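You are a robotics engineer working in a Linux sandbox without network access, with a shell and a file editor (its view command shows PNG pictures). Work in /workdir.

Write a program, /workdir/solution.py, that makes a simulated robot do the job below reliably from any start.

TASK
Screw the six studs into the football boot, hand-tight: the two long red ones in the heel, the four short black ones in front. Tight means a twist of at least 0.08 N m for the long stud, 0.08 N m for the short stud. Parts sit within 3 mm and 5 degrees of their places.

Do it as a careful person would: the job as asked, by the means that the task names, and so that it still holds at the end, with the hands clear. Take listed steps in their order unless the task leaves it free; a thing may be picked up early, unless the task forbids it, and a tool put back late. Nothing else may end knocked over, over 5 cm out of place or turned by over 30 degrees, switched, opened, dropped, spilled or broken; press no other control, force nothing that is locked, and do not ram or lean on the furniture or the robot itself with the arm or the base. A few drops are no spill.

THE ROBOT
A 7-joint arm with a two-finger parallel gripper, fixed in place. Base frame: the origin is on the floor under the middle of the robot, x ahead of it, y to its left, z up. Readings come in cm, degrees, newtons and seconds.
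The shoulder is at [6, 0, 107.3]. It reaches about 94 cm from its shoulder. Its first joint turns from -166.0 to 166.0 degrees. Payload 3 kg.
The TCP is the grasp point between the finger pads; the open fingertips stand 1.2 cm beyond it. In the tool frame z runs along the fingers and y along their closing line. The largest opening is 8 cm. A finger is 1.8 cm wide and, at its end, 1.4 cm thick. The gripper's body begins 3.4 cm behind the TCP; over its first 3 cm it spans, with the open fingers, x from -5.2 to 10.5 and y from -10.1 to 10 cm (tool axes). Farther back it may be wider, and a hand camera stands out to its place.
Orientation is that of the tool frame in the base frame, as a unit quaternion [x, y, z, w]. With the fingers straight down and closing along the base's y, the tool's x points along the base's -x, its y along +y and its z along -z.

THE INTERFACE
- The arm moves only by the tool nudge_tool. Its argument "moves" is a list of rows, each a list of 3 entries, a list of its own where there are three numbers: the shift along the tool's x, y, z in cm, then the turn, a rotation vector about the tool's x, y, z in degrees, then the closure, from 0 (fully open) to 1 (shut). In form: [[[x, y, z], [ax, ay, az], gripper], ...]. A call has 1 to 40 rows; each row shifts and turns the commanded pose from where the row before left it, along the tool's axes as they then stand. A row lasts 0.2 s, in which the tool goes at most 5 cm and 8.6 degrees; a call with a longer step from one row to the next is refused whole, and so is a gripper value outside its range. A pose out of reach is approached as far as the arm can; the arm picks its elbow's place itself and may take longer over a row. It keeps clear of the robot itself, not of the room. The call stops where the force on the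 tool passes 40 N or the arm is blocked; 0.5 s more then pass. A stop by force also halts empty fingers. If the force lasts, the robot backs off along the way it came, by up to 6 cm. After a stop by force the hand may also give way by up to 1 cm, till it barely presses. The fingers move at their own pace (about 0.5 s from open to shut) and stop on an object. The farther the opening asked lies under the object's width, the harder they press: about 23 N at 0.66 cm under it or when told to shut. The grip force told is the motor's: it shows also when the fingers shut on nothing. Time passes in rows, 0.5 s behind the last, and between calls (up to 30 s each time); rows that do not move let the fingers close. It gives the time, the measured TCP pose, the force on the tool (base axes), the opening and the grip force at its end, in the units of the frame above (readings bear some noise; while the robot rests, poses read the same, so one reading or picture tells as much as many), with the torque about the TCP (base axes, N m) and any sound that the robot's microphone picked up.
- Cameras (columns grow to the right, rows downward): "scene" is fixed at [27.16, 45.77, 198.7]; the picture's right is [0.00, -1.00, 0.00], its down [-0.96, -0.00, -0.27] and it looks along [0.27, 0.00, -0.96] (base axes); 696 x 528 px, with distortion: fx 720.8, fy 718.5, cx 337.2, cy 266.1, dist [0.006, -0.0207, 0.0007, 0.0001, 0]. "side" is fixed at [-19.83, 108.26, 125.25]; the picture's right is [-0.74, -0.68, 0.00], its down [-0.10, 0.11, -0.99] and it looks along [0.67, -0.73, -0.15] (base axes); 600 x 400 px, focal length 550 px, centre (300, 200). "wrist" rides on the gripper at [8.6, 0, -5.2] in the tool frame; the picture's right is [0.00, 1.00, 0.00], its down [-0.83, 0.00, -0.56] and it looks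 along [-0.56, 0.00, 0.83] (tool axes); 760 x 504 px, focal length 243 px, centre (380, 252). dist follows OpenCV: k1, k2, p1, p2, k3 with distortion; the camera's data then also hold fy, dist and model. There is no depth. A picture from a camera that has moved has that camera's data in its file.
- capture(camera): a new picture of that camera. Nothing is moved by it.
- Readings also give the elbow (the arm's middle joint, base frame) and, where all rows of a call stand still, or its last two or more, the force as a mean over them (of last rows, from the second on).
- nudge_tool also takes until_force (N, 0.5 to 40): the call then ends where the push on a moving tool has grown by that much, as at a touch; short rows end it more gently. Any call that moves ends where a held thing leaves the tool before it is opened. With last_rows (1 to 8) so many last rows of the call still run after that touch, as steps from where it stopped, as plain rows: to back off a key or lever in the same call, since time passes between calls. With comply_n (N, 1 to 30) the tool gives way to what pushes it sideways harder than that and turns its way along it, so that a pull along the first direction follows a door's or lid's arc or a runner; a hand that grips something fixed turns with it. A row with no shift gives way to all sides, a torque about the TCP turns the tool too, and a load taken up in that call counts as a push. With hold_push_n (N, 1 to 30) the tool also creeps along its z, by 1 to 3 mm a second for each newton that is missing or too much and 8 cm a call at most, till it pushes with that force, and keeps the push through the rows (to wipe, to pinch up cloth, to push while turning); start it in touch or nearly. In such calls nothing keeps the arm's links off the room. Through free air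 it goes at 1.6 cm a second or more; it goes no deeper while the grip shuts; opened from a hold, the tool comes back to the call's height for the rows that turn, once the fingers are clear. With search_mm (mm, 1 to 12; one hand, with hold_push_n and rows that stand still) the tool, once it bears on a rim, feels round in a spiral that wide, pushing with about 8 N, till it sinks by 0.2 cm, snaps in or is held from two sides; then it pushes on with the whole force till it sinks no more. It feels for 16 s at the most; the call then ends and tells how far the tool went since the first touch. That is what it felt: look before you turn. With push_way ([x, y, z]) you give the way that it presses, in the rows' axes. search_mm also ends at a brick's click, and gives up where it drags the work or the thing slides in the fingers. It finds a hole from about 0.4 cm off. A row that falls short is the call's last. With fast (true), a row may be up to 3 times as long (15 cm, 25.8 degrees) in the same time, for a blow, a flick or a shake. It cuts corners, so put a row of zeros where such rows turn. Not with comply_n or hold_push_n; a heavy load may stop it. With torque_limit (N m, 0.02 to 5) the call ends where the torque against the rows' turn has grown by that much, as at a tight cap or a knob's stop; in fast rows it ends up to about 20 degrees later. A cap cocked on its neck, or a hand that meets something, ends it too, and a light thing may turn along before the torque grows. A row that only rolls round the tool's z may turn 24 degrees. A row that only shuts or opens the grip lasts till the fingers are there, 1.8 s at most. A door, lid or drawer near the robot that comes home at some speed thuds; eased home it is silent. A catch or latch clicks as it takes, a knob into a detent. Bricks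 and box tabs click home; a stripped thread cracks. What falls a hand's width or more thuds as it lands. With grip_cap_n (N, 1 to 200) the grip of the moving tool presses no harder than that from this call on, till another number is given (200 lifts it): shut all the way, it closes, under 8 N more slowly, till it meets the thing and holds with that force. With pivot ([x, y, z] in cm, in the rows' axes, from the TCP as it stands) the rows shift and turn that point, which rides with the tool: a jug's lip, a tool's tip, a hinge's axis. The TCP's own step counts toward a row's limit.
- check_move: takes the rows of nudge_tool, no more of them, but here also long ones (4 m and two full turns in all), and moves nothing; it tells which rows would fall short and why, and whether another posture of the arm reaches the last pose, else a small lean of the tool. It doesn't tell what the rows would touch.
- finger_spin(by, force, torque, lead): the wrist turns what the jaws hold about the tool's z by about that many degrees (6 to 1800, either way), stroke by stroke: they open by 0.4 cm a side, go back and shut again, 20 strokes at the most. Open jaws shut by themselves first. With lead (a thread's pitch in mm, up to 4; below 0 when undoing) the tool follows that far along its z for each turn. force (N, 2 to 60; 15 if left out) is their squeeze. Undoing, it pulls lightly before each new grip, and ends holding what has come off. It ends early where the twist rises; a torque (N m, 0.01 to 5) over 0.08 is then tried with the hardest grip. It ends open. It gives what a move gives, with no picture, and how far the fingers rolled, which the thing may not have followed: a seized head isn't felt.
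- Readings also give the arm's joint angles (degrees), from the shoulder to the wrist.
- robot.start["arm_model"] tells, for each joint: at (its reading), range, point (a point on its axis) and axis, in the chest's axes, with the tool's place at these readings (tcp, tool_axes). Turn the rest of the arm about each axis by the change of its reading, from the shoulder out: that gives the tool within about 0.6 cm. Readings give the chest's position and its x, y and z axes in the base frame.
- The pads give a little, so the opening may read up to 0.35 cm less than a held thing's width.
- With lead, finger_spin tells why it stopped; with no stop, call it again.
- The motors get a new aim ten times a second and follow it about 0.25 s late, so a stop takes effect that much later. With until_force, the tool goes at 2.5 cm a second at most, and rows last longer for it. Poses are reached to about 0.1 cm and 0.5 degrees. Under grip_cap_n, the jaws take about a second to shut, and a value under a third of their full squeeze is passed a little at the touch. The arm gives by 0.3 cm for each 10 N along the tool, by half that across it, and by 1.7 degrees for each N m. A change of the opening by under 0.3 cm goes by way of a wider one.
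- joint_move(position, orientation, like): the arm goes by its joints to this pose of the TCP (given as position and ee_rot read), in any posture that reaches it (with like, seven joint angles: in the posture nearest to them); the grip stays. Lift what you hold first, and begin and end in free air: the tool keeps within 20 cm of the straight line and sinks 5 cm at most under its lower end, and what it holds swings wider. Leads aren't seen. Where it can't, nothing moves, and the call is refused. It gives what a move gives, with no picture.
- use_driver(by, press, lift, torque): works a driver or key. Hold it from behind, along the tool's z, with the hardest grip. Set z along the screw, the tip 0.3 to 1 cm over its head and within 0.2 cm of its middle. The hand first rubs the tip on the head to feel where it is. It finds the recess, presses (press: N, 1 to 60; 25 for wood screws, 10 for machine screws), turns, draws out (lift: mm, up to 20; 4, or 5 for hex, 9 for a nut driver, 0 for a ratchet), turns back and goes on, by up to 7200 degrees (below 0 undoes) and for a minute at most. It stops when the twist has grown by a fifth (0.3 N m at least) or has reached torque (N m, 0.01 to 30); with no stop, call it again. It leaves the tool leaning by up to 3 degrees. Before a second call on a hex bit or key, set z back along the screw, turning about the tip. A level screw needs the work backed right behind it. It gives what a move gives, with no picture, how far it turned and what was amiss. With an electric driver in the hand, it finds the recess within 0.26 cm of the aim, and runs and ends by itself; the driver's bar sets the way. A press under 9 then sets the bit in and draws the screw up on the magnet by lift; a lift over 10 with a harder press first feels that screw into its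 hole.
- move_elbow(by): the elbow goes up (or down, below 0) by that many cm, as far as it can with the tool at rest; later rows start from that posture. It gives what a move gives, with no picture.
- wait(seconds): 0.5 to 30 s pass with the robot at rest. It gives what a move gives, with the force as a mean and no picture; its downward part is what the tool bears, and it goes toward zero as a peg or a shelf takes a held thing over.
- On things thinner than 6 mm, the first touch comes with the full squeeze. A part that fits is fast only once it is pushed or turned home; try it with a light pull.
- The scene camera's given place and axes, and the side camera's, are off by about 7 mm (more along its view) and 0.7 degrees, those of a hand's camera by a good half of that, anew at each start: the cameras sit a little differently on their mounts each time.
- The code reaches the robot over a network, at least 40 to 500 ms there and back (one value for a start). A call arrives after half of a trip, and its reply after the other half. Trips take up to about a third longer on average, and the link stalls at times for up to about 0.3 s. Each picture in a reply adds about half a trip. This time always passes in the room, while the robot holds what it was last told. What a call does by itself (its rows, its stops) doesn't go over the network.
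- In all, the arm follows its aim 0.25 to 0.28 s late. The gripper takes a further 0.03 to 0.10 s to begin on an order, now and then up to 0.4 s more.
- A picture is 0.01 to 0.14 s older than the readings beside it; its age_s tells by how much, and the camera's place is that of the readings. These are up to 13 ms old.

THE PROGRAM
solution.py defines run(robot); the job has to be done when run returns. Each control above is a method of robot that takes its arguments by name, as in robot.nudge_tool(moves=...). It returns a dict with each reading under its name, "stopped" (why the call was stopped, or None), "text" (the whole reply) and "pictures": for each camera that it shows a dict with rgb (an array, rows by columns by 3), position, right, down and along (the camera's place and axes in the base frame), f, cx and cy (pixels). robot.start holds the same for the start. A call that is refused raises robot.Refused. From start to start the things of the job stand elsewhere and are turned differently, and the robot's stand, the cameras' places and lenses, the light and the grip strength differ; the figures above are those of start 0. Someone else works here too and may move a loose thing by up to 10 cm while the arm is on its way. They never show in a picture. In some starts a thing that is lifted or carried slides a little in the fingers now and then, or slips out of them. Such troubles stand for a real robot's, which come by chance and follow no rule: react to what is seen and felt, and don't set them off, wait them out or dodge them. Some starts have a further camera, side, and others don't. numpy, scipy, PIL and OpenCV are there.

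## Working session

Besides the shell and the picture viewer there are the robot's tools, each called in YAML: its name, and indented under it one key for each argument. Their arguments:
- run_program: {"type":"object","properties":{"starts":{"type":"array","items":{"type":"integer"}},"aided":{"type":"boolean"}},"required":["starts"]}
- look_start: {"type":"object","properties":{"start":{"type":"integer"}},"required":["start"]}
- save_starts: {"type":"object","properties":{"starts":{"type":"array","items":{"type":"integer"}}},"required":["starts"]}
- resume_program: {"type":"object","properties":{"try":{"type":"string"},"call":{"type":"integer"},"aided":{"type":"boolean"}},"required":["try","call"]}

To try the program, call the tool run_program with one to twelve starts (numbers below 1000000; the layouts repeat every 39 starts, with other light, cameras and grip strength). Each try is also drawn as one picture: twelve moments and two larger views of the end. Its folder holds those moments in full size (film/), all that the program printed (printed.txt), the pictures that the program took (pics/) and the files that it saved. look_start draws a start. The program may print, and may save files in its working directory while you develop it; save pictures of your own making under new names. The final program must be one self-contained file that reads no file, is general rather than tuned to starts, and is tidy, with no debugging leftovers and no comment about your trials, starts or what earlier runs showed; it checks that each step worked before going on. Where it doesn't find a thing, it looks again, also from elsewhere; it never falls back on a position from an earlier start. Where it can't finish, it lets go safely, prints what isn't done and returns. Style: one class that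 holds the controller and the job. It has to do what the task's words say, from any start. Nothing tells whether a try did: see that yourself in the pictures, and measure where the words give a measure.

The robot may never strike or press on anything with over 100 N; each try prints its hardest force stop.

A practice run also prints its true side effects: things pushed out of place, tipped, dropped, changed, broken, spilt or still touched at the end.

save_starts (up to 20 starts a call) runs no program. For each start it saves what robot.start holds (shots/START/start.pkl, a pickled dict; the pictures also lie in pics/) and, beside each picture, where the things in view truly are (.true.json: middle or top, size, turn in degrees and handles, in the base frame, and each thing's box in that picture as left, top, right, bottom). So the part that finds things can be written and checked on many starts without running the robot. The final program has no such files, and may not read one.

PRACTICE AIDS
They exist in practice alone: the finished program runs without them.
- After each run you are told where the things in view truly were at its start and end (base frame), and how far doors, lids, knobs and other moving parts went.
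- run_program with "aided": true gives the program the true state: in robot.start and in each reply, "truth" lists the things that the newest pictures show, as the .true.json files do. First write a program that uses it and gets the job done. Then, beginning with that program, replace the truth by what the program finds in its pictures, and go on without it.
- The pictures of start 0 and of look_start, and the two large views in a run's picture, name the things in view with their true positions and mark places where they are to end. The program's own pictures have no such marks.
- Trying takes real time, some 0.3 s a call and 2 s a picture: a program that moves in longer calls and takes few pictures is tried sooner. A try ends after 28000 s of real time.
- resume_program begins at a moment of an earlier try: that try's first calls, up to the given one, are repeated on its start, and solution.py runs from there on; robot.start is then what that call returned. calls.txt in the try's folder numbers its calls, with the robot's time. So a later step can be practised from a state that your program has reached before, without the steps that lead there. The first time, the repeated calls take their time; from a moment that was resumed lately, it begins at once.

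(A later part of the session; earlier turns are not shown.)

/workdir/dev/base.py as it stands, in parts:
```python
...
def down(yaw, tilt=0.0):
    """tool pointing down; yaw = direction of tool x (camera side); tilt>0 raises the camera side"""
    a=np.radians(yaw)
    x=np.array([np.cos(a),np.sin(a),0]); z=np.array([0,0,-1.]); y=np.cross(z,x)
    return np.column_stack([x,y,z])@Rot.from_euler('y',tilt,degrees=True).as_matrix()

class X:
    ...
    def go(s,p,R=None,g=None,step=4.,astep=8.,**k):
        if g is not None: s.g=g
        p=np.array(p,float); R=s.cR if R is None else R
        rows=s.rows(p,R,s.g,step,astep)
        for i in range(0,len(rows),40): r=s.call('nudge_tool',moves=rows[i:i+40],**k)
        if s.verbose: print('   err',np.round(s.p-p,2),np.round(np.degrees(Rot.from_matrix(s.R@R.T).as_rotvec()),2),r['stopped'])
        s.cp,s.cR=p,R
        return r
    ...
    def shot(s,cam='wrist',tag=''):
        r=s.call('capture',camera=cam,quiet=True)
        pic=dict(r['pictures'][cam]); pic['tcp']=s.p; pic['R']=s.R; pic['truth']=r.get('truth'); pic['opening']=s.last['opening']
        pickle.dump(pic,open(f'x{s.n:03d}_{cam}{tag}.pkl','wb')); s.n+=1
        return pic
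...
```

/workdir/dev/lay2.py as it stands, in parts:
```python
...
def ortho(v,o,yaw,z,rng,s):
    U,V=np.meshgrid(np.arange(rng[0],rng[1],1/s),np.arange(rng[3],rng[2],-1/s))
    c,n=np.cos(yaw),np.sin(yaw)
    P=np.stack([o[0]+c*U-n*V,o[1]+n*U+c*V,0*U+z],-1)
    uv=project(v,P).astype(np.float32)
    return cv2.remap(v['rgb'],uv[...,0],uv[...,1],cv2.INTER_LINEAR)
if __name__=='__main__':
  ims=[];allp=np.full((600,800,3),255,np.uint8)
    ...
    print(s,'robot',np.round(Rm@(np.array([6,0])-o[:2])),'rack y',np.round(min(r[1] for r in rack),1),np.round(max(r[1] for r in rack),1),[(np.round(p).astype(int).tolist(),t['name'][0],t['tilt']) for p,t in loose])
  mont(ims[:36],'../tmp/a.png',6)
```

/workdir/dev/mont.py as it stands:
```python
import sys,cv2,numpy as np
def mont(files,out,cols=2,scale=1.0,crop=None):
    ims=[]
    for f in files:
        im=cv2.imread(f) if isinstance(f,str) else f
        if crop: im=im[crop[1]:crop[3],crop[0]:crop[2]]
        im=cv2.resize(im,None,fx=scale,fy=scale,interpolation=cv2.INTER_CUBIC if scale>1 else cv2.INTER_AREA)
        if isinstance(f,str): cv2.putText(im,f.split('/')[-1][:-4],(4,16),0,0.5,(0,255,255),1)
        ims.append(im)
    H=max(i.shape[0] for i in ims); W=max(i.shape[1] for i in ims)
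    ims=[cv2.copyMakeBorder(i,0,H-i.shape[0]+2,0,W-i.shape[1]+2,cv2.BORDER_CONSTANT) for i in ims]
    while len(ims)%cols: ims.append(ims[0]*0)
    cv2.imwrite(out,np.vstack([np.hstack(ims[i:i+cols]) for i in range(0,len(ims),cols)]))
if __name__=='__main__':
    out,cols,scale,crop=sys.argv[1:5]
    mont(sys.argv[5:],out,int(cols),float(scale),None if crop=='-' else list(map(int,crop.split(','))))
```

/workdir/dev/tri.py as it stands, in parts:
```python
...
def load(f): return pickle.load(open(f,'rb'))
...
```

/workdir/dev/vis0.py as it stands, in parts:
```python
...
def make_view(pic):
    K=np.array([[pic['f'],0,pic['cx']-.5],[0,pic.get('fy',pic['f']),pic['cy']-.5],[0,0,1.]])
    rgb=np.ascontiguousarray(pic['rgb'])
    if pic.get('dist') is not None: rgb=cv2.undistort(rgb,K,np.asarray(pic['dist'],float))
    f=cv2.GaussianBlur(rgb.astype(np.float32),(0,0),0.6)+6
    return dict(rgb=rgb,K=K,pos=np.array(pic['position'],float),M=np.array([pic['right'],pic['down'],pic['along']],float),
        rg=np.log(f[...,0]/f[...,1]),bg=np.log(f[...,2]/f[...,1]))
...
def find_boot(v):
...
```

View /workdir/tmp/a.png

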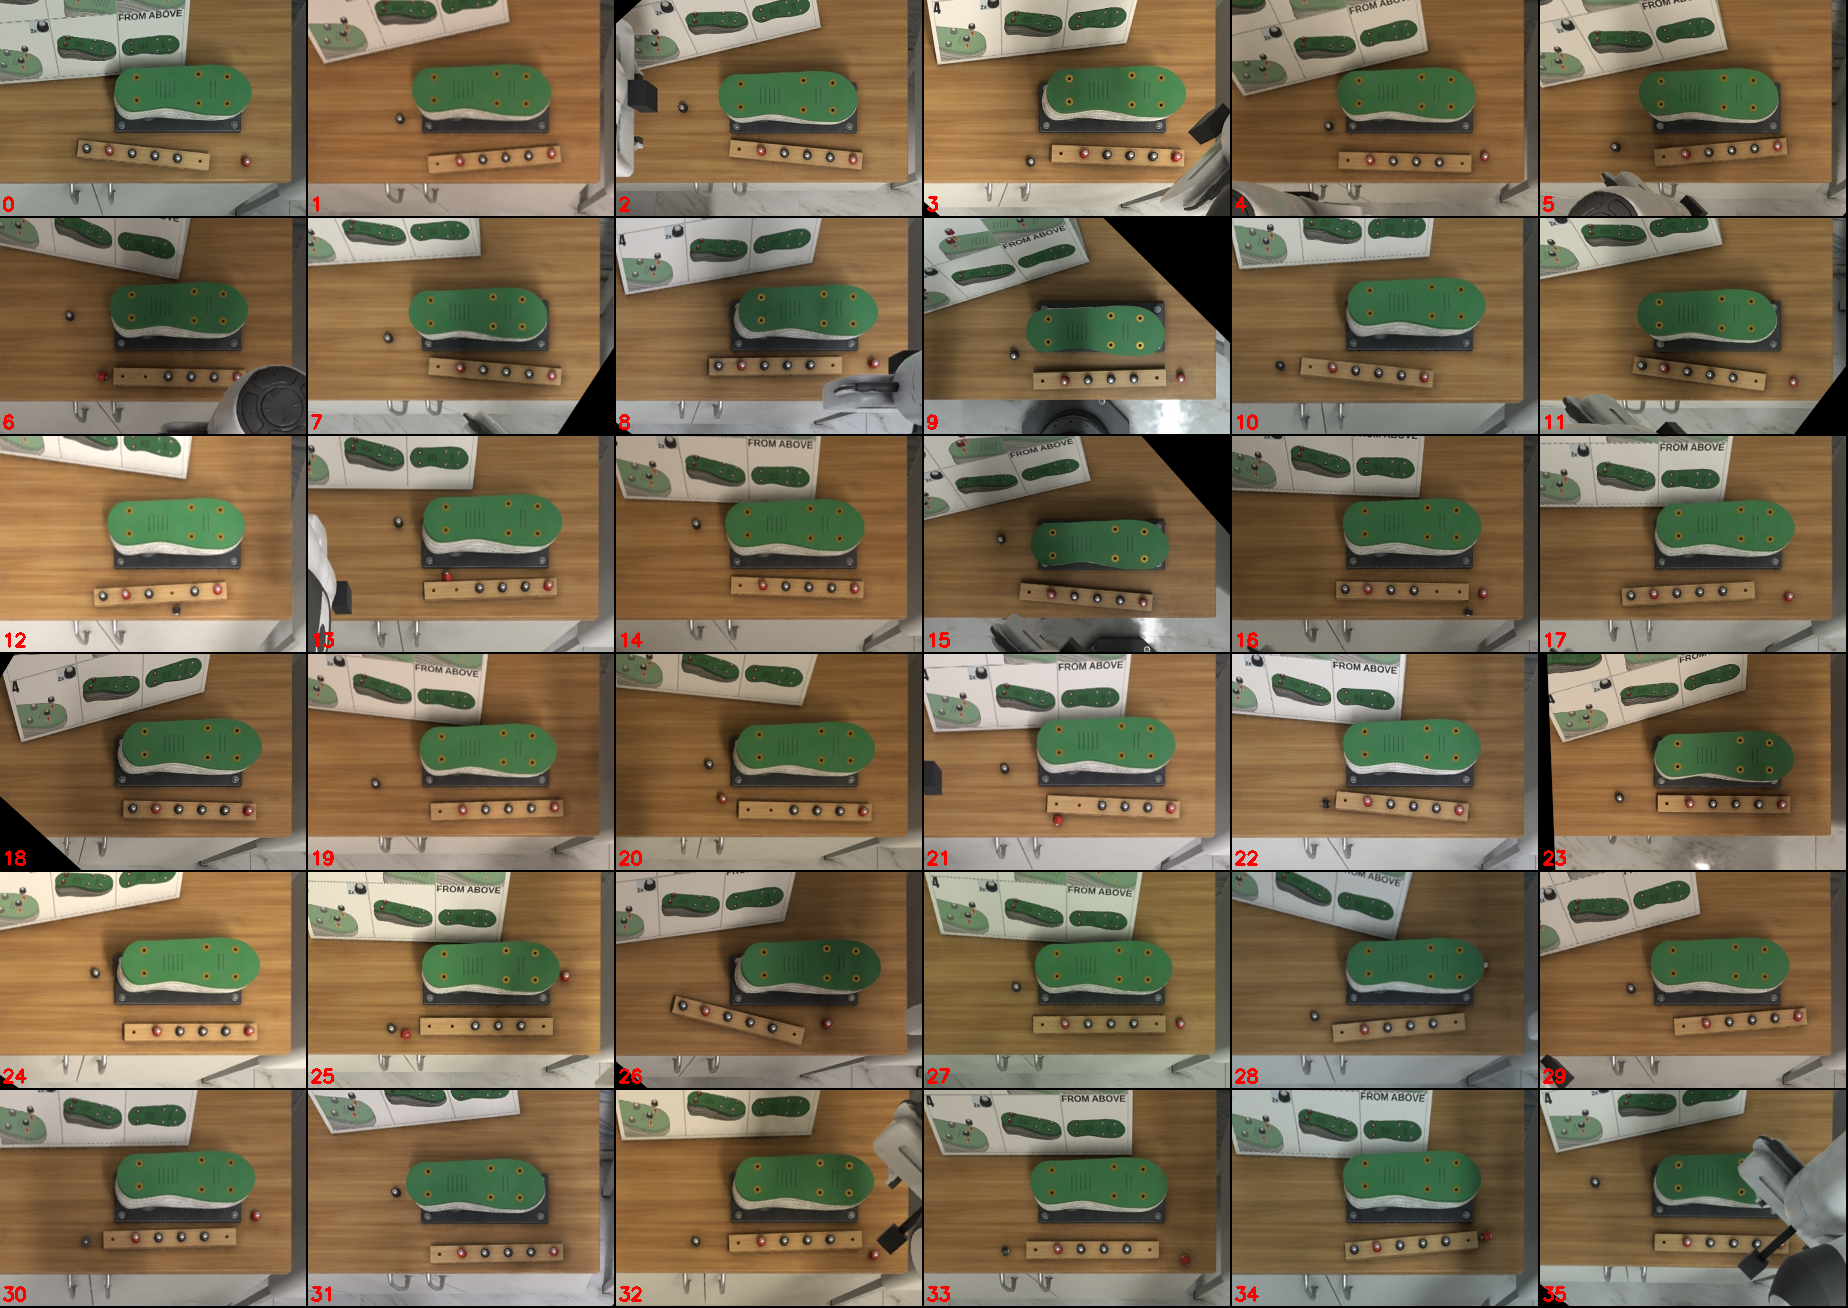

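```bash
cd /workdir/dev; cat > shape.py <<'EOF'
from vis0 import *
from lay2 import ortho
import pickle
def cal(f):
    p=pickle.load(open(f,'rb')); v=make_view(p)
    c=np.array([-0.457,-0.137,-0.593]); r=np.radians([0.068,-0.106,-0.222])
    v['pos']=v['pos']+v['M'].T@c; v['M']=Rot.from_rotvec(r).as_matrix().T@v['M']; v['p']=p
    return v
if __name__=='__main__':
    o=np.array([65.466,44.335]); yaw=np.radians(-90.08)
    def grid(im,rng,s):
        im=im[:,:,::-1].copy()
        for u in range(rng[0],rng[1],2): cv2.line(im,((u-rng[0])*s,0),((u-rng[0])*s,8),(0,255,255)); cv2.putText(im,str(u),((u-rng[0])*s,20),0,.4,(0,255,255))
        for u in range(rng[2],rng[3],2): cv2.line(im,(0,(rng[3]-u)*s),(8,(rng[3]-u)*s),(0,255,255)); cv2.putText(im,str(u),(8,(rng[3]-u)*s),0,.4,(0,255,255))
        return im
    v=cal('../runs/004_start0/x002_wrist.pkl'); rng=(-8,26,-8,8); s=24
    a=ortho(v,o,yaw,100.745,rng,s)
    f=a.astype(float)+6; g=(np.log(f[...,0]/f[...,1])<-0.18).astype(np.uint8)
    c=max(cv2.findContours(g,cv2.RETR_EXTERNAL,cv2.CHAIN_APPROX_NONE)[0],key=cv2.contourArea)
    c=cv2.approxPolyDP(c,2.5,True)[:,0]; print(np.round(np.c_[c[:,0]/s+rng[0],rng[3]-c[:,1]/s],1).tolist())
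    v2=cal('../runs/004_start0/x000_wrist.pkl'); v3=cal('../runs/003_start0/x007_wrist.pkl');v4=cal('../runs/003_start0/x005_wrist.pkl')
    ims=[grid(a,rng,s),grid(ortho(v4,o,yaw,91.0,rng,s),rng,s),grid(ortho(v3,o,yaw,91.0,rng,s),rng,s),grid(ortho(cal('../runs/004_start0/x006_wrist.pkl'),o,yaw,91.0,rng,s),rng,s)]
    cv2.imwrite('../tmp/a.png',np.vstack([np.hstack(ims[:2]),np.hstack(ims[2:])]))
EOF
python3 shape.py
```

```text
[[23.0, -0.3], [22.8, 0.8], [22.2, 1.8], [21.4, 2.7], [20.4, 3.6], [19.5, 4.1], [18.1, 4.5], [15.2, 4.8], [3.7, 4.2], [-1.3, 4.1], [-2.5, 3.5], [-3.5, 2.5], [-4.1, 1.2], [-4.3, 0.0], [-4.1, -1.4], [-3.5, -2.7], [-2.4, -3.7], [-1.2, -4.2], [1.3, -4.2], [4.8, -3.6], [6.7, -3.5], [8.3, -3.7], [13.1, -4.8], [16.8, -5.0], [19.1, -4.9], [20.4, -4.5], [21.2, -4.0], [22.2, -3.0], [22.7, -2.3], [23.0, -1.5]]
```

View /workdir/tmp/a.png

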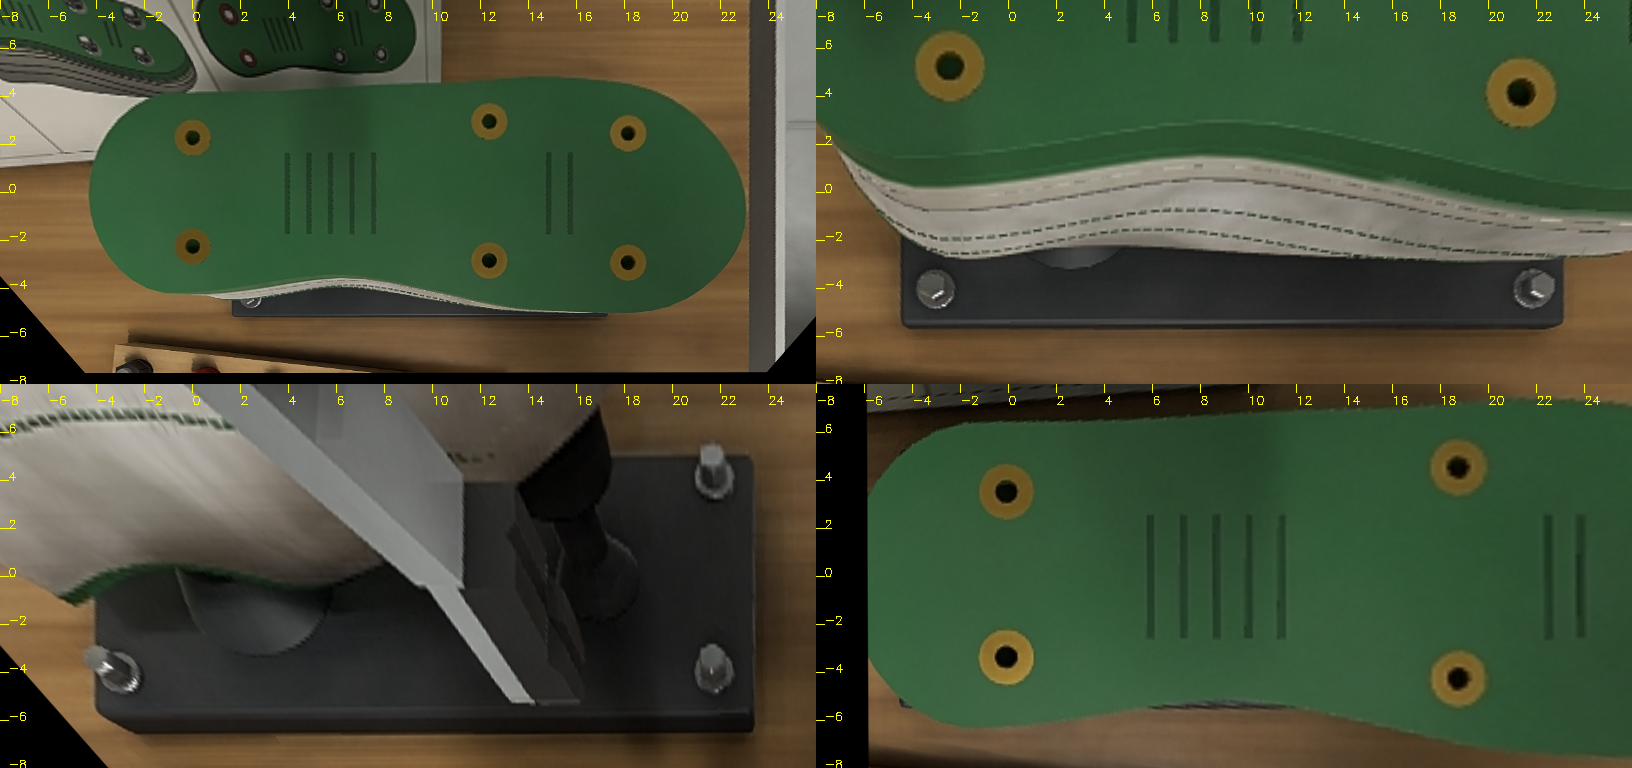

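```bash
cd /workdir; cat > dev/e5.py <<'EOF'
def run(robot):
    x=X(robot)
    b=None
    for c in ('scene','wrist'):
        b=b or find_boot(make_view(robot.start['pictures'][c]))
    o,a=b[1],b[2]; ex=np.array([np.cos(a),np.sin(a),0]); ey=np.array([-np.sin(a),np.cos(a),0])
    front=np.degrees(a)-90
    def P(u,v,w): return o+u*ex+v*ey+[0,0,w]
    studs=[t for t in robot.start['truth'] if t['name'] in('long stud','short stud')]
    pickle.dump(dict(o=o,a=a,studs=studs,start=robot.start),open('info.pkl','wb'))
    x.go(P(9,-6,16),down(front)); x.shot(tag='_cal')
    x.go(P(-1,-3,13),down(front-60,-12)); x.shot(tag='_cal')
    x.go(P(9,-1,7),down(front,15)); x.shot(tag='_cal')
    x.go(P(19,-3,13),down(front+60,-12)); x.shot(tag='_cal')
    x.go(P(9,-6,10),down(front))
    for t in studs:
        if t['foot_top_z'][0]>90.9 and t is not studs[3]: continue
        c=np.array(t['centre']); 
        for dx,dy in ((0,-4),(-7,-8),(7,-8)):
            q=c+dx*ex+(dy+8.6)*ey; q[2]=o[2]+5
            v=(q-o)@ey
            if v>3: q-=(v-3)*ey
            x.go(q,down(front)); x.shot(tag='_stud')
    r=robot.check_move(moves=[[[0,0,-3],[0,0,0],0],[[0,0,0],[0,0,170],0],[[-60,0,0],[0,0,0],0]]); print(r)
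    r=robot.check_move(moves=[[[0,0,-3],[0,20,0],0]]); print(r)
EOF
cat dev/base.py dev/vis0.py dev/e5.py > solution.py
```

```text
(no output)
```

run_program:
  starts: [13,37,25,10,33,30,28,21]
  aided: true

```text
start 13: the program ran to its end; ended at 31 s after 29 calls; force stops 0; side effects: none; picture: runs/007_start13/film.png
truly, at the start (base frame, cm): long stud middle [21.6, 57.6, 91.2], turned 39.0 degrees; long stud middle [43.5, 55.3, 92.3], turned 2.0 degrees; short stud middle [10.9, 69.6, 91.0], turned 81.0 degrees; short stud middle [28.5, 54.8, 92.0], turned 2.0 degrees; short stud middle [33.5, 55.0, 92.0], turned 2.0 degrees; short stud middle [38.5, 55.2, 92.0], turned 2.0 degrees
truly, at the end (base frame, cm): long stud middle [21.6, 57.6, 91.2], turned 39.0 degrees; long stud middle [43.5, 55.3, 92.3], turned 2.0 degrees; short stud middle [10.9, 69.6, 91.0], turned 81.0 degrees; short stud middle [28.5, 54.8, 92.0], turned 2.0 degrees; short stud middle [33.5, 55.0, 92.0], turned 2.0 degrees; short stud middle [38.5, 55.2, 92.0], turned 2.0 degrees; stud block middle [31.0, 54.9, 90.8], turned 2.0 degrees; soap dispenser pump middle [43.1, 96.6, 105.8], slid to -0.0 (shut 0.0, open 1.3); leaflet middle [6.2, 86.9, 103.3], turned 0.0 degrees; soap dispenser middle [44.0, 97.1, 96.8], turned 30.0 degrees
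truly, parts that move: soap dispenser pump slides from 0 (shut) to 13 (open) mm: -0 at the start, -0 to -0 on the way, -0 at the end
1.0, 'tilt': 0, 'foot_top_z': [90.0, 92.0]}, {'name': 'short stud', 'centre': [28.5, 54.8, 92.0], 'size': [2.0, 2.0, 2.0], 'yaw': 2.0, 'tilt': 0, 'foot_top_z': [91.0, 93.0]}, {'name': 'short stud', 'centre': [33.5, 55.0, 92.0], 'size': [2.0, 2.0, 2.0], 'yaw': 2.0, 'tilt': 0, 'foot_top_z': [91.0, 93.0]}, {'name': 'short stud', 'centre': [38.5, 55.2, 92.0], 'size': [2.0, 2.0, 2.0], 'yaw': 2.0, 'tilt': 0, 'foot_top_z': [91.0, 93.0]}, {'name': 'stud block', 'centre': [31.0, 54.9, 90.8], 'size': [29.0, 3.6, 1.6], 'yaw': 2.0, 'tilt': 0, 'foot_top_z': [90.0, 91.6]}, {'name': 'soap dispenser pump', 'centre': [43.1, 96.6, 105.8], 'handles': [[44.0, 97.1, 106.5]], 'moves': 'slides', 'axis': [0.0, 0.0, -1.0], 'now': -0.0, 'shut_open': [0.0, 1.3]}, {'name': 'leaflet', 'centre': [6.2, 86.9, 103.3], 'size': [42.0, 19.3, 26.5], 'yaw': 0.0, 'tilt': 0, 'foot_top_z': [90.0, 116.5]}, {'name': 'soap dispenser', 'centre': [44.0, 97.1, 96.8], 'size': [7.8, 5.0, 13.7], 'yaw': 30.0, 'tilt': 0, 'foot_top_z': [90.0, 103.7]}], 'pictures': {}}
{'stopped': None, 'text': 'every row is in reach', 'every row is in reach': '', 'truth': [{'name': 'long stud', 'centre': [21.6, 57.6, 91.2], 'size': [2.0, 2.0, 2.4], 'yaw': 39.0, 'tilt': 48, 'foot_top_z': [89.3, 93.0]}, {'name': 'long stud', 'centre': [43.5, 55.3, 92.3], 'size': [2.0, 2.0, 2.4], 'yaw': 2.0, 'tilt': 0, 'foot_top_z': [91.0, 93.5]}, {'name': 'short stud', 'centre': [10.9, 69.6, 91.0], 'size': [2.0, 2.0, 2.0], 'yaw': 81.0, 'tilt': 0, 'foot_top_z': [90.0, 92.0]}, {'name': 'short stud', 'centre': [28.5, 54.8, 92.0], 'size': [2.0, 2.0, 2.0], 'yaw': 2.0, 'tilt': 0, 'foot_top_z': [91.0, 93.0]}, {'name': 'short stud', 'centre':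 [33.5, 55.0, 92.0], 'size': [2.0, 2.0, 2.0], 'yaw': 2.0, 'tilt': 0, 'foot_top_z': [91.0, 93.0]}, {'name': 'short stud', 'centre': [38.5, 55.2, 92.0], 'size': [2.0, 2.0, 2.0], 'yaw': 2.0, 'tilt': 0, 'foot_top_z': [91.0, 93.0]}, {'name': 'stud block', 'centre': [31.0, 54.9, 90.8], 'size': [29.0, 3.6, 1.6], 'yaw': 2.0, 'tilt': 0, 'foot_top_z': [90.0, 91.6]}, {'name': 'soap dispenser pump', 'centre': [43.1, 96.6, 105.8], 'handles': [[44.0, 97.1, 106.5]], 'moves': 'slides', 'axis': [0.0, 0.0, -1.0], 'now': -0.0, 'shut_open': [0.0, 1.3]}, {'name': 'leaflet', 'centre': [6.2, 86.9, 103.3], 'size': [42.0, 19.3, 26.5], 'yaw': 0.0, 'tilt': 0, 'foot_top_z': [90.0, 116.5]}, {'name': 'soap dispenser', 'centre': [44.0, 97.1, 96.8], 'size': [7.8, 5.0, 13.7], 'yaw': 30.0, 'tilt': 0, 'foot_top_z': [90.0, 103.7]}], 'pictures': {}}

start 37: the program ran to its end; ended at 45 s after 41 calls; force stops 0; side effects: none; picture: runs/007_start37/film.png
truly, at the start (base frame, cm): long stud middle [4.3, 70.3, 90.9], turned -131.0 degrees; long stud middle [31.4, 48.5, 91.2], turned -179.0 degrees; short stud middle [2.2, 82.1, 91.0], turned 165.0 degrees; short stud middle [15.6, 62.3, 92.0], turned -45.0 degrees; short stud middle [18.5, 54.4, 90.9], turned -27.0 degrees; short stud middle [22.7, 55.3, 92.0], turned -45.0 degrees; stud block middle [17.4, 60.6, 90.8], turned -45.0 degrees
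truly, at the end (base frame, cm): long stud middle [4.3, 70.3, 90.9], turned -131.0 degrees; long stud middle [31.4, 48.5, 91.2], turned -179.0 degrees; short stud middle [2.2, 82.1, 91.0], turned 165.0 degrees; short stud middle [15.6, 62.3, 92.0], turned -45.0 degrees; short stud middle [18.5, 54.4, 90.9], turned -27.0 degrees; short stud middle [22.7, 55.3, 92.0], turned -45.0 degrees; stud block middle [17.4, 60.6, 90.8], turned -45.0 degrees; soap dispenser pump middle [56.4, 80.2, 105.8], slid to -0.0 (shut 0.0, open 1.3)
truly, parts that move: soap dispenser pump slides from 0 (shut) to 13 (open) mm: -0 at the start, -0 to -0 on the way, -0 at the end
cm and 22.0 degrees; no clear posture reaches the last pose from here; it does with the tool turned by [2.0, -15.0, 0.0] degrees about the base axes)", 'truth': [{'name': 'long stud', 'centre': [4.3, 70.3, 90.9], 'size': [2.0, 2.0, 2.4], 'yaw': -131.0, 'tilt': 96, 'foot_top_z': [89.4, 92.4]}, {'name': 'long stud', 'centre': [31.4, 48.5, 91.2], 'size': [2.0, 2.0, 2.4], 'yaw': -179.0, 'tilt': 0, 'foot_top_z': [90.0, 92.5]}, {'name': 'short stud', 'centre': [2.2, 82.1, 91.0], 'size': [2.0, 2.0, 2.0], 'yaw': 165.0, 'tilt': 0, 'foot_top_z': [90.0, 92.0]}, {'name': 'short stud', 'centre': [15.6, 62.3, 92.0], 'size': [2.0, 2.0, 2.0], 'yaw': -45.0, 'tilt': 0, 'foot_top_z': [91.0, 93.0]}, {'name': 'short stud', 'centre': [18.5, 54.4, 90.9], 'size': [2.0, 2.0, 2.0], 'yaw': -27.0, 'tilt': 100, 'foot_top_z': [89.4, 92.4]}, {'name': 'short stud', 'centre': [22.7, 55.3, 92.0], 'size': [2.0, 2.0, 2.0], 'yaw': -45.0, 'tilt': 0, 'foot_top_z': [91.0, 93.0]}, {'name': 'stud block', 'centre': [17.4, 60.6, 90.8], 'size': [29.0, 3.6, 1.6], 'yaw': -45.0, 'tilt': 0, 'foot_top_z': [90.0, 91.6]}, {'name': 'soap dispenser pump', 'centre': [56.4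, 80.2, 105.8], 'handles': [[57.3, 80.0, 106.5]], 'moves': 'slides', 'axis': [0.0, 0.0, -1.0], 'now': -0.0, 'shut_open': [0.0, 1.3]}], 'pictures': {}}
{'stopped': None, 'text': 'every row is in reach', 'every row is in reach': '', 'truth': [{'name': 'long stud', 'centre': [4.3, 70.3, 90.9], 'size': [2.0, 2.0, 2.4], 'yaw': -131.0, 'tilt': 96, 'foot_top_z': [89.4, 92.4]}, {'name': 'long stud', 'centre': [31.4, 48.5, 91.2], 'size': [2.0, 2.0, 2.4], 'yaw': -179.0, 'tilt': 0, 'foot_top_z': [90.0, 92.5]}, {'name': 'short stud', 'centre': [2.2, 82.1, 91.0], 'size': [2.0, 2.0, 2.0], 'yaw': 165.0, 'tilt': 0, 'foot_top_z': [90.0, 92.0]}, {'name': 'short stud', 'centre': [15.6, 62.3, 92.0], 'size': [2.0, 2.0, 2.0], 'yaw': -45.0, 'tilt': 0, 'foot_top_z': [91.0, 93.0]}, {'name': 'short stud', 'centre': [18.5, 54.4, 90.9], 'size': [2.0, 2.0, 2.0], 'yaw': -27.0, 'tilt': 100, 'foot_top_z': [89.4, 92.4]}, {'name': 'short stud', 'centre': [22.7, 55.3, 92.0], 'size': [2.0, 2.0, 2.0], 'yaw': -45.0, 'tilt': 0, 'foot_top_z': [91.0, 93.0]}, {'name': 'stud block', 'centre': [17.4, 60.6, 90.8], 'size': [29.0, 3.6, 1.6], 'yaw': -45.0, 'tilt': 0, 'foot_top_z': [90.0, 91.6]}, {'name': 'soap dispenser pump', 'centre': [56.4, 80.2, 105.8], 'handles': [[57.3, 80.0, 106.5]], 'moves': 'slides', 'axis': [0.0, 0.0, -1.0], 'now': -0.0, 'shut_open': [0.0, 1.3]}], 'pictures': {}}

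start 25: the program crashed; ended at 1 s after 1 calls; force stops 0; side effects: none; picture: runs/007_start25/film.png
truly, at the start (base frame, cm): long stud middle [14.3, 67.8, 91.2], turned -100.0 degrees; long stud middle [48.3, 52.0, 91.2], turned -137.0 degrees; short stud middle [13.1, 70.9, 91.0], turned -59.0 degrees; short stud middle [26.4, 58.3, 92.0], turned -45.0 degrees; short stud middle [30.0, 54.7, 92.0], turned -45.0 degrees; short stud middle [33.5, 51.2, 92.0], turned -45.0 degrees
truly, at the end (base frame, cm): long stud middle [14.3, 67.8, 91.2], turned -100.0 degrees; long stud middle [48.3, 52.0, 91.2], turned -137.0 degrees; short stud middle [13.1, 70.9, 91.0], turned -59.0 degrees; short stud middle [26.4, 58.3, 92.0], turned -45.0 degrees; short stud middle [30.0, 54.7, 92.0], turned -45.0 degrees; short stud middle [33.5, 51.2, 92.0], turned -45.0 degrees
Traceback (most recent call last):
  File "solution.py", line 116, in run
    x.go(P(9,-6,16),down(front)); x.shot(tag='_cal')
    ~~~~^^^^^^^^^^^^^^^^^^^^^^^^
  File "solution.py", line 38, in go
    for i in range(0,len(rows),40): r=s.call('nudge_tool',moves=rows[i:i+40],**k)
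                                      ~~~~~~^^^^^^^^^^^^^^^^^^^^^^^^^^^^^^^^^^^^^
  File "solution.py", line 21, in call
    r=getattr(s.r,name)(**k)
Refused: -0.0012499999999999734 is not a number from 0 to 1

start 10: the program ran to its end; ended at 17 s after 23 calls; force stops 0; side effects: none; picture: runs/007_start10/film.png
truly, at the start (base frame, cm): long stud middle [6.0, 72.3, 92.3], turned -51.0 degrees; long stud middle [18.6, 56.8, 92.3], turned -51.0 degrees; short stud middle [-1.6, 81.1, 91.0], turned 153.0 degrees; short stud middle [9.1, 68.4, 92.0], turned -51.0 degrees; short stud middle [12.3, 64.6, 92.0], turned -51.0 degrees; short stud middle [15.4, 60.7, 92.0], turned -51.0 degrees
truly, at the end (base frame, cm): long stud middle [6.0, 72.3, 92.3], turned -51.0 degrees; long stud middle [18.6, 56.8, 92.3], turned -51.0 degrees; short stud middle [-1.6, 81.1, 91.0], turned 153.0 degrees; short stud middle [9.1, 68.4, 92.0], turned -51.0 degrees; short stud middle [12.3, 64.6, 92.0], turned -51.0 degrees; short stud middle [15.4, 60.7, 92.0], turned -51.0 degrees
{'stopped': None, 'text': "would fall short: row 1, 2, 3 (row 1: the arm would meet the robot's body; short by 3.1 cm and 0.0 degrees; no clear posture reaches the last pose from here)", 'would fall short': "row 1, 2, 3 (row 1: the arm would meet the robot's body; short by 3.1 cm and 0.0 degrees; no clear posture reaches the last pose from here)", 'truth': [{'name': 'long stud', 'centre': [6.0, 72.3, 92.3], 'size': [2.0, 2.0, 2.4], 'yaw': -51.0, 'tilt': 0, 'foot_top_z': [91.0, 93.5]}, {'name': 'long stud', 'centre': [18.6, 56.8, 92.3], 'size': [2.0, 2.0, 2.4], 'yaw': -51.0, 'tilt': 0, 'foot_top_z': [91.0, 93.5]}, {'name': 'short stud', 'centre': [-1.6, 81.1, 91.0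], 'size': [2.0, 2.0, 2.0], 'yaw': 153.0, 'tilt': 180, 'foot_top_z': [90.0, 91.9]}, {'name': 'short stud', 'centre': [9.1, 68.4, 92.0], 'size': [2.0, 2.0, 2.0], 'yaw': -51.0, 'tilt': 0, 'foot_top_z': [91.0, 93.0]}, {'name': 'short stud', 'centre': [12.3, 64.6, 92.0], 'size': [2.0, 2.0, 2.0], 'yaw': -51.0, 'tilt': 0, 'foot_top_z': [91.0, 93.0]}, {'name': 'short stud', 'centre': [15.4, 60.7, 92.0], 'size': [2.0, 2.0, 2.0], 'yaw': -51.0, 'tilt': 0, 'foot_top_z': [91.0, 93.0]}], 'pictures': {}}
{'stopped': None, 'text': "would fall short: row 1 (row 1: the arm would meet the robot's body; short by 3.0 cm and 20.0 degrees; no clear posture reaches the last pose from here; it does with the tool turned by [-13.0, 8.0, 2.0] degrees about the base axes)", 'would fall short': "row 1 (row 1: the arm would meet the robot's body; short by 3.0 cm and 20.0 degrees; no clear posture reaches the last pose from here; it does with the tool turned by [-13.0, 8.0, 2.0] degrees about the base axes)", 'truth': [{'name': 'long stud', 'centre': [6.0, 72.3, 92.3], 'size': [2.0, 2.0, 2.4], 'yaw': -51.0, 'tilt': 0, 'foot_top_z': [91.0, 93.5]}, {'name': 'long stud', 'centre': [18.6, 56.8, 92.3], 'size': [2.0, 2.0, 2.4], 'yaw': -51.0, 'tilt': 0, 'foot_top_z': [91.0, 93.5]}, {'name': 'short stud', 'centre': [-1.6, 81.1, 91.0], 'size': [2.0, 2.0, 2.0], 'yaw': 153.0, 'tilt': 180, 'foot_top_z': [90.0, 91.9]}, {'name': 'short stud', 'centre': [9.1, 68.4, 92.0], 'size': [2.0, 2.0, 2.0], 'yaw': -51.0, 'tilt': 0, 'foot_top_z': [91.0, 93.0]}, {'name': 'short stud', 'centre': [12.3, 64.6, 92.0], 'size': [2.0, 2.0, 2.0], 'yaw': -51.0, 'tilt': 0, 'foot_top_z': [91.0, 93.0]}, {'name': 'short stud', 'centre': [15.4, 60.7, 92.0], 'size': [2.0, 2.0, 2.0], 'yaw': -51.0, 'tilt': 0, 'foot_top_z': [91.0, 93.0]}], 'pictures':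 {}}

start 33: the program crashed; ended at 0 s after 1 calls; force stops 0; side effects: none; picture: runs/007_start33/film.png
truly, at the start (base frame, cm): long stud middle [20.7, 69.4, 92.3], turned -45.0 degrees; long stud middle [38.8, 48.0, 90.9], turned -27.0 degrees; short stud middle [12.1, 77.6, 90.9], turned 55.0 degrees; short stud middle [24.3, 65.8, 92.0], turned -45.0 degrees; short stud middle [27.8, 62.3, 92.0], turned -45.0 degrees; short stud middle [31.3, 58.8, 92.0], turned -45.0 degrees
truly, at the end (base frame, cm): long stud middle [20.7, 69.4, 92.3], turned -45.0 degrees; long stud middle [38.8, 48.0, 90.9], turned -27.0 degrees; short stud middle [12.1, 77.6, 90.9], turned 55.0 degrees; short stud middle [24.3, 65.8, 92.0], turned -45.0 degrees; short stud middle [27.8, 62.3, 92.0], turned -45.0 degrees; short stud middle [31.3, 58.8, 92.0], turned -45.0 degrees
Traceback (most recent call last):
  File "solution.py", line 116, in run
    x.go(P(9,-6,16),down(front)); x.shot(tag='_cal')
    ~~~~^^^^^^^^^^^^^^^^^^^^^^^^
  File "solution.py", line 38, in go
    for i in range(0,len(rows),40): r=s.call('nudge_tool',moves=rows[i:i+40],**k)
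                                      ~~~~~~^^^^^^^^^^^^^^^^^^^^^^^^^^^^^^^^^^^^^
  File "solution.py", line 21, in call
    r=getattr(s.r,name)(**k)
Refused: -0.0012499999999999734 is not a number from 0 to 1

start 30: the program ran to its end; ended at 28 s after 29 calls; force stops 0; side effects: none; picture: runs/007_start30/film.png
truly, at the start (base frame, cm): long stud middle [55.8, 29.4, 92.3], turned -89.0 degrees; long stud middle [60.9, 2.9, 91.2], turned -28.0 degrees; short stud middle [55.5, 40.2, 91.0], turned 142.0 degrees; short stud middle [56.0, 24.4, 92.0], turned -89.0 degrees; short stud middle [56.1, 19.4, 92.0], turned -89.0 degrees; short stud middle [56.2, 14.4, 92.0], turned -89.0 degrees; stud block middle [56.0, 21.9, 90.8], turned -89.0 degrees
truly, at the end (base frame, cm): long stud middle [55.8, 29.4, 92.3], turned -89.0 degrees; long stud middle [60.9, 2.9, 91.2], turned -28.0 degrees; short stud middle [55.5, 40.2, 91.0], turned 142.0 degrees; short stud middle [56.0, 24.4, 92.0], turned -89.0 degrees; short stud middle [56.1, 19.4, 92.0], turned -89.0 degrees; short stud middle [56.2, 14.4, 92.0], turned -89.0 degrees; stud block middle [56.0, 21.9, 90.8], turned -89.0 degrees; leaflet middle [86.2, 38.7, 103.3], turned -89.0 degrees; soap dispenser pump middle [96.6, 6.8, 105.8], slid to -0.0 (shut 0.0, open 1.3); soap dispenser middle [97.1, 6.0, 96.8], turned -60.0 degrees
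truly, parts that move: soap dispenser pump slides from 0 (shut) to 13 (open) mm: -0 at the start, -0 to -0 on the way, -0 at the end
top_z': [89.5, 92.5]}, {'name': 'short stud', 'centre': [56.0, 24.4, 92.0], 'size': [2.0, 2.0, 2.0], 'yaw': -89.0, 'tilt': 0, 'foot_top_z': [91.0, 93.0]}, {'name': 'short stud', 'centre': [56.1, 19.4, 92.0], 'size': [2.0, 2.0, 2.0], 'yaw': -89.0, 'tilt': 0, 'foot_top_z': [91.0, 93.0]}, {'name': 'short stud', 'centre': [56.2, 14.4, 92.0], 'size': [2.0, 2.0, 2.0], 'yaw': -89.0, 'tilt': 0, 'foot_top_z': [91.0, 93.0]}, {'name': 'stud block', 'centre': [56.0, 21.9, 90.8], 'size': [29.0, 3.6, 1.6], 'yaw': -89.0, 'tilt': 0, 'foot_top_z': [90.0, 91.6]}, {'name': 'leaflet', 'centre': [86.2, 38.7, 103.3], 'size': [42.0, 19.3, 26.5], 'yaw': -89.0, 'tilt': 0, 'foot_top_z': [90.0, 116.5]}, {'name': 'soap dispenser pump', 'centre': [96.6, 6.8, 105.8], 'handles': [[97.1, 6.0, 106.5]], 'moves': 'slides', 'axis': [0.0, 0.0, -1.0], 'now': -0.0, 'shut_open': [0.0, 1.3]}, {'name': 'soap dispenser', 'centre': [97.1, 6.0, 96.8], 'size': [7.8, 5.0, 13.7], 'yaw': -60.0, 'tilt': 0, 'foot_top_z': [90.0, 103.7]}], 'pictures': {}}
{'stopped': None, 'text': 'every row is in reach', 'every row is in reach': '', 'truth': [{'name': 'long stud', 'centre': [55.8, 29.4, 92.3], 'size': [2.0, 2.0, 2.4], 'yaw': -89.0, 'tilt': 0, 'foot_top_z': [91.0, 93.5]}, {'name': 'long stud', 'centre': [60.9, 2.9, 91.2], 'size': [2.0, 2.0, 2.4], 'yaw': -28.0, 'tilt': 0, 'foot_top_z': [90.0, 92.5]}, {'name': 'short stud', 'centre': [55.5, 40.2, 91.0], 'size': [2.0, 2.0, 2.0], 'yaw': 142.0, 'tilt': 153, 'foot_top_z': [89.5, 92.5]}, {'name': 'short stud', 'centre': [56.0, 24.4, 92.0], 'size': [2.0, 2.0, 2.0], 'yaw': -89.0, 'tilt': 0, 'foot_top_z': [91.0, 93.0]}, {'name': 'short stud', 'centre':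 [56.1, 19.4, 92.0], 'size': [2.0, 2.0, 2.0], 'yaw': -89.0, 'tilt': 0, 'foot_top_z': [91.0, 93.0]}, {'name': 'short stud', 'centre': [56.2, 14.4, 92.0], 'size': [2.0, 2.0, 2.0], 'yaw': -89.0, 'tilt': 0, 'foot_top_z': [91.0, 93.0]}, {'name': 'stud block', 'centre': [56.0, 21.9, 90.8], 'size': [29.0, 3.6, 1.6], 'yaw': -89.0, 'tilt': 0, 'foot_top_z': [90.0, 91.6]}, {'name': 'leaflet', 'centre': [86.2, 38.7, 103.3], 'size': [42.0, 19.3, 26.5], 'yaw': -89.0, 'tilt': 0, 'foot_top_z': [90.0, 116.5]}, {'name': 'soap dispenser pump', 'centre': [96.6, 6.8, 105.8], 'handles': [[97.1, 6.0, 106.5]], 'moves': 'slides', 'axis': [0.0, 0.0, -1.0], 'now': -0.0, 'shut_open': [0.0, 1.3]}, {'name': 'soap dispenser', 'centre': [97.1, 6.0, 96.8], 'size': [7.8, 5.0, 13.7], 'yaw': -60.0, 'tilt': 0, 'foot_top_z': [90.0, 103.7]}], 'pictures': {}}

start 28: the program ran to its end; ended at 33 s after 29 calls; force stops 0; side effects: none; picture: runs/007_start28/film.png
truly, at the start (base frame, cm): long stud middle [48.9, 45.0, 92.3], turned -85.0 degrees; long stud middle [63.0, 18.7, 91.2], turned -89.0 degrees; short stud middle [52.1, 56.0, 91.0], turned -82.0 degrees; short stud middle [49.4, 40.0, 92.0], turned -85.0 degrees; short stud middle [49.8, 35.0, 92.0], turned -85.0 degrees; short stud middle [50.3, 30.1, 92.0], turned -85.0 degrees; stud block middle [49.6, 37.5, 90.8], turned -85.0 degrees
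truly, at the end (base frame, cm): long stud middle [48.9, 45.0, 92.3], turned -85.0 degrees; long stud middle [63.0, 18.7, 91.2], turned -89.0 degrees; short stud middle [52.1, 56.0, 91.0], turned -82.0 degrees; short stud middle [49.4, 40.0, 92.0], turned -85.0 degrees; short stud middle [49.8, 35.0, 92.0], turned -85.0 degrees; short stud middle [50.3, 30.1, 92.0], turned -85.0 degrees; stud block middle [49.6, 37.5, 90.8], turned -85.0 degrees; leaflet middle [83.5, 56.3, 103.3], turned -104.0 degrees; soap dispenser pump middle [91.6, 21.9, 105.8], slid to -0.0 (shut 0.0, open 1.3); soap dispenser middle [92.1, 21.0, 96.8], turned -60.0 degrees
truly, parts that move: soap dispenser pump slides from 0 (shut) to 13 (open) mm: -0 at the start, -0 to -0 on the way, -0 at the end
 [90.0, 92.0]}, {'name': 'short stud', 'centre': [49.4, 40.0, 92.0], 'size': [2.0, 2.0, 2.0], 'yaw': -85.0, 'tilt': 0, 'foot_top_z': [91.0, 93.0]}, {'name': 'short stud', 'centre': [49.8, 35.0, 92.0], 'size': [2.0, 2.0, 2.0], 'yaw': -85.0, 'tilt': 0, 'foot_top_z': [91.0, 93.0]}, {'name': 'short stud', 'centre': [50.3, 30.1, 92.0], 'size': [2.0, 2.0, 2.0], 'yaw': -85.0, 'tilt': 0, 'foot_top_z': [91.0, 93.0]}, {'name': 'stud block', 'centre': [49.6, 37.5, 90.8], 'size': [29.0, 3.6, 1.6], 'yaw': -85.0, 'tilt': 0, 'foot_top_z': [90.0, 91.6]}, {'name': 'leaflet', 'centre': [83.5, 56.3, 103.3], 'size': [42.0, 19.3, 26.5], 'yaw': -104.0, 'tilt': 0, 'foot_top_z': [90.0, 116.5]}, {'name': 'soap dispenser pump', 'centre': [91.6, 21.9, 105.8], 'handles': [[92.1, 21.0, 106.5]], 'moves': 'slides', 'axis': [0.0, 0.0, -1.0], 'now': -0.0, 'shut_open': [0.0, 1.3]}, {'name': 'soap dispenser', 'centre': [92.1, 21.0, 96.8], 'size': [7.8, 5.0, 13.7], 'yaw': -60.0, 'tilt': 0, 'foot_top_z': [90.0, 103.7]}], 'pictures':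 {}}
{'stopped': None, 'text': 'every row is in reach', 'every row is in reach': '', 'truth': [{'name': 'long stud', 'centre': [48.9, 45.0, 92.3], 'size': [2.0, 2.0, 2.4], 'yaw': -85.0, 'tilt': 0, 'foot_top_z': [91.0, 93.5]}, {'name': 'long stud', 'centre': [63.0, 18.7, 91.2], 'size': [2.0, 2.0, 2.4], 'yaw': -89.0, 'tilt': 0, 'foot_top_z': [90.0, 92.5]}, {'name': 'short stud', 'centre': [52.1, 56.0, 91.0], 'size': [2.0, 2.0, 2.0], 'yaw': -82.0, 'tilt': 0, 'foot_top_z': [90.0, 92.0]}, {'name': 'short stud', 'centre': [49.4, 40.0, 92.0], 'size': [2.0, 2.0, 2.0], 'yaw': -85.0, 'tilt': 0, 'foot_top_z': [91.0, 93.0]}, {'name': 'short stud', 'centre': [49.8, 35.0, 92.0], 'size': [2.0, 2.0, 2.0], 'yaw': -85.0, 'tilt': 0, 'foot_top_z': [91.0, 93.0]}, {'name': 'short stud', 'centre': [50.3, 30.1, 92.0], 'size': [2.0, 2.0, 2.0], 'yaw': -85.0, 'tilt': 0, 'foot_top_z': [91.0, 93.0]}, {'name': 'stud block', 'centre': [49.6, 37.5, 90.8], 'size': [29.0, 3.6, 1.6], 'yaw': -85.0, 'tilt': 0, 'foot_top_z': [90.0, 91.6]}, {'name': 'leaflet', 'centre': [83.5, 56.3, 103.3], 'size': [42.0, 19.3, 26.5], 'yaw': -104.0, 'tilt': 0, 'foot_top_z': [90.0, 116.5]}, {'name': 'soap dispenser pump', 'centre': [91.6, 21.9, 105.8], 'handles': [[92.1, 21.0, 106.5]], 'moves': 'slides', 'axis': [0.0, 0.0, -1.0], 'now': -0.0, 'shut_open': [0.0, 1.3]}, {'name': 'soap dispenser', 'centre': [92.1, 21.0, 96.8], 'size': [7.8, 5.0, 13.7], 'yaw': -60.0, 'tilt': 0, 'foot_top_z': [90.0, 103.7]}], 'pictures': {}}

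start 21: the program ran to its end; ended at 34 s after 29 calls; force stops 1, the hardest at 40 N; side effects: none; picture: runs/007_start21/film.png
truly, at the start (base frame, cm): long stud middle [50.4, 32.2, 90.9], turned 169.0 degrees; long stud middle [75.0, 34.4, 92.3], turned -3.0 degrees; short stud middle [38.6, 43.5, 91.0], turned 90.0 degrees; short stud middle [60.0, 35.1, 92.0], turned -3.0 degrees; short stud middle [65.0, 34.9, 92.0], turned -3.0 degrees; short stud middle [70.0, 34.6, 92.0], turned -3.0 degrees
truly, at the end (base frame, cm): long stud middle [50.4, 32.2, 90.9], turned 169.0 degrees; long stud middle [75.0, 34.4, 92.3], turned -3.0 degrees; short stud middle [38.6, 43.5, 91.0], turned 90.0 degrees; short stud middle [60.0, 35.1, 92.0], turned -3.0 degrees; short stud middle [65.0, 34.9, 92.0], turned -3.0 degrees; short stud middle [70.0, 34.6, 92.0], turned -3.0 degrees; stud block middle [62.5, 35.0, 90.8], turned -3.0 degrees; leaflet middle [43.5, 62.2, 103.3], turned 2.0 degrees
truly, parts that move: soap dispenser pump slides from 0 (shut) to 13 (open) mm: -0 at the start, -0 to -0 on the way, -0 at the end
{'stopped': None, 'text': 'every row is in reach', 'every row is in reach': '', 'truth': [{'name': 'long stud', 'centre': [50.4, 32.2, 90.9], 'size': [2.0, 2.0, 2.4], 'yaw': 169.0, 'tilt': 96, 'foot_top_z': [89.4, 92.4]}, {'name': 'long stud', 'centre': [75.0, 34.4, 92.3], 'size': [2.0, 2.0, 2.4], 'yaw': -3.0, 'tilt': 0, 'foot_top_z': [91.0, 93.5]}, {'name': 'short stud', 'centre': [38.6, 43.5, 91.0], 'size': [2.0, 2.0, 2.0], 'yaw': 90.0, 'tilt': 0, 'foot_top_z': [90.0, 92.0]}, {'name': 'short stud', 'centre': [60.0, 35.1, 92.0], 'size': [2.0, 2.0, 2.0], 'yaw': -3.0, 'tilt': 0, 'foot_top_z': [91.0, 93.0]}, {'name':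 'short stud', 'centre': [65.0, 34.9, 92.0], 'size': [2.0, 2.0, 2.0], 'yaw': -3.0, 'tilt': 0, 'foot_top_z': [91.0, 93.0]}, {'name': 'short stud', 'centre': [70.0, 34.6, 92.0], 'size': [2.0, 2.0, 2.0], 'yaw': -3.0, 'tilt': 0, 'foot_top_z': [91.0, 93.0]}, {'name': 'stud block', 'centre': [62.5, 35.0, 90.8], 'size': [29.0, 3.6, 1.6], 'yaw': -3.0, 'tilt': 0, 'foot_top_z': [90.0, 91.6]}, {'name': 'leaflet', 'centre': [43.5, 62.2, 103.3], 'size': [42.0, 19.3, 26.5], 'yaw': 2.0, 'tilt': 0, 'foot_top_z': [90.0, 116.5]}], 'pictures': {}}
{'stopped': None, 'text': 'every row is in reach', 'every row is in reach': '', 'truth': [{'name': 'long stud', 'centre': [50.4, 32.2, 90.9], 'size': [2.0, 2.0, 2.4], 'yaw': 169.0, 'tilt': 96, 'foot_top_z': [89.4, 92.4]}, {'name': 'long stud', 'centre': [75.0, 34.4, 92.3], 'size': [2.0, 2.0, 2.4], 'yaw': -3.0, 'tilt': 0, 'foot_top_z': [91.0, 93.5]}, {'name': 'short stud', 'centre': [38.6, 43.5, 91.0], 'size': [2.0, 2.0, 2.0], 'yaw': 90.0, 'tilt': 0, 'foot_top_z': [90.0, 92.0]}, {'name': 'short stud', 'centre': [60.0, 35.1, 92.0], 'size': [2.0, 2.0, 2.0], 'yaw': -3.0, 'tilt': 0, 'foot_top_z': [91.0, 93.0]}, {'name': 'short stud', 'centre': [65.0, 34.9, 92.0], 'size': [2.0, 2.0, 2.0], 'yaw': -3.0, 'tilt': 0, 'foot_top_z': [91.0, 93.0]}, {'name': 'short stud', 'centre': [70.0, 34.6, 92.0], 'size': [2.0, 2.0, 2.0], 'yaw': -3.0, 'tilt': 0, 'foot_top_z': [91.0, 93.0]}, {'name': 'stud block', 'centre': [62.5, 35.0, 90.8], 'size': [29.0, 3.6, 1.6], 'yaw': -3.0, 'tilt': 0, 'foot_top_z': [90.0, 91.6]}, {'name': 'leaflet', 'centre': [43.5, 62.2, 103.3], 'size': [42.0, 19.3, 26.5], 'yaw': 2.0, 'tilt': 0, 'foot_top_z': [90.0, 116.5]}], 'pictures': {}}
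```

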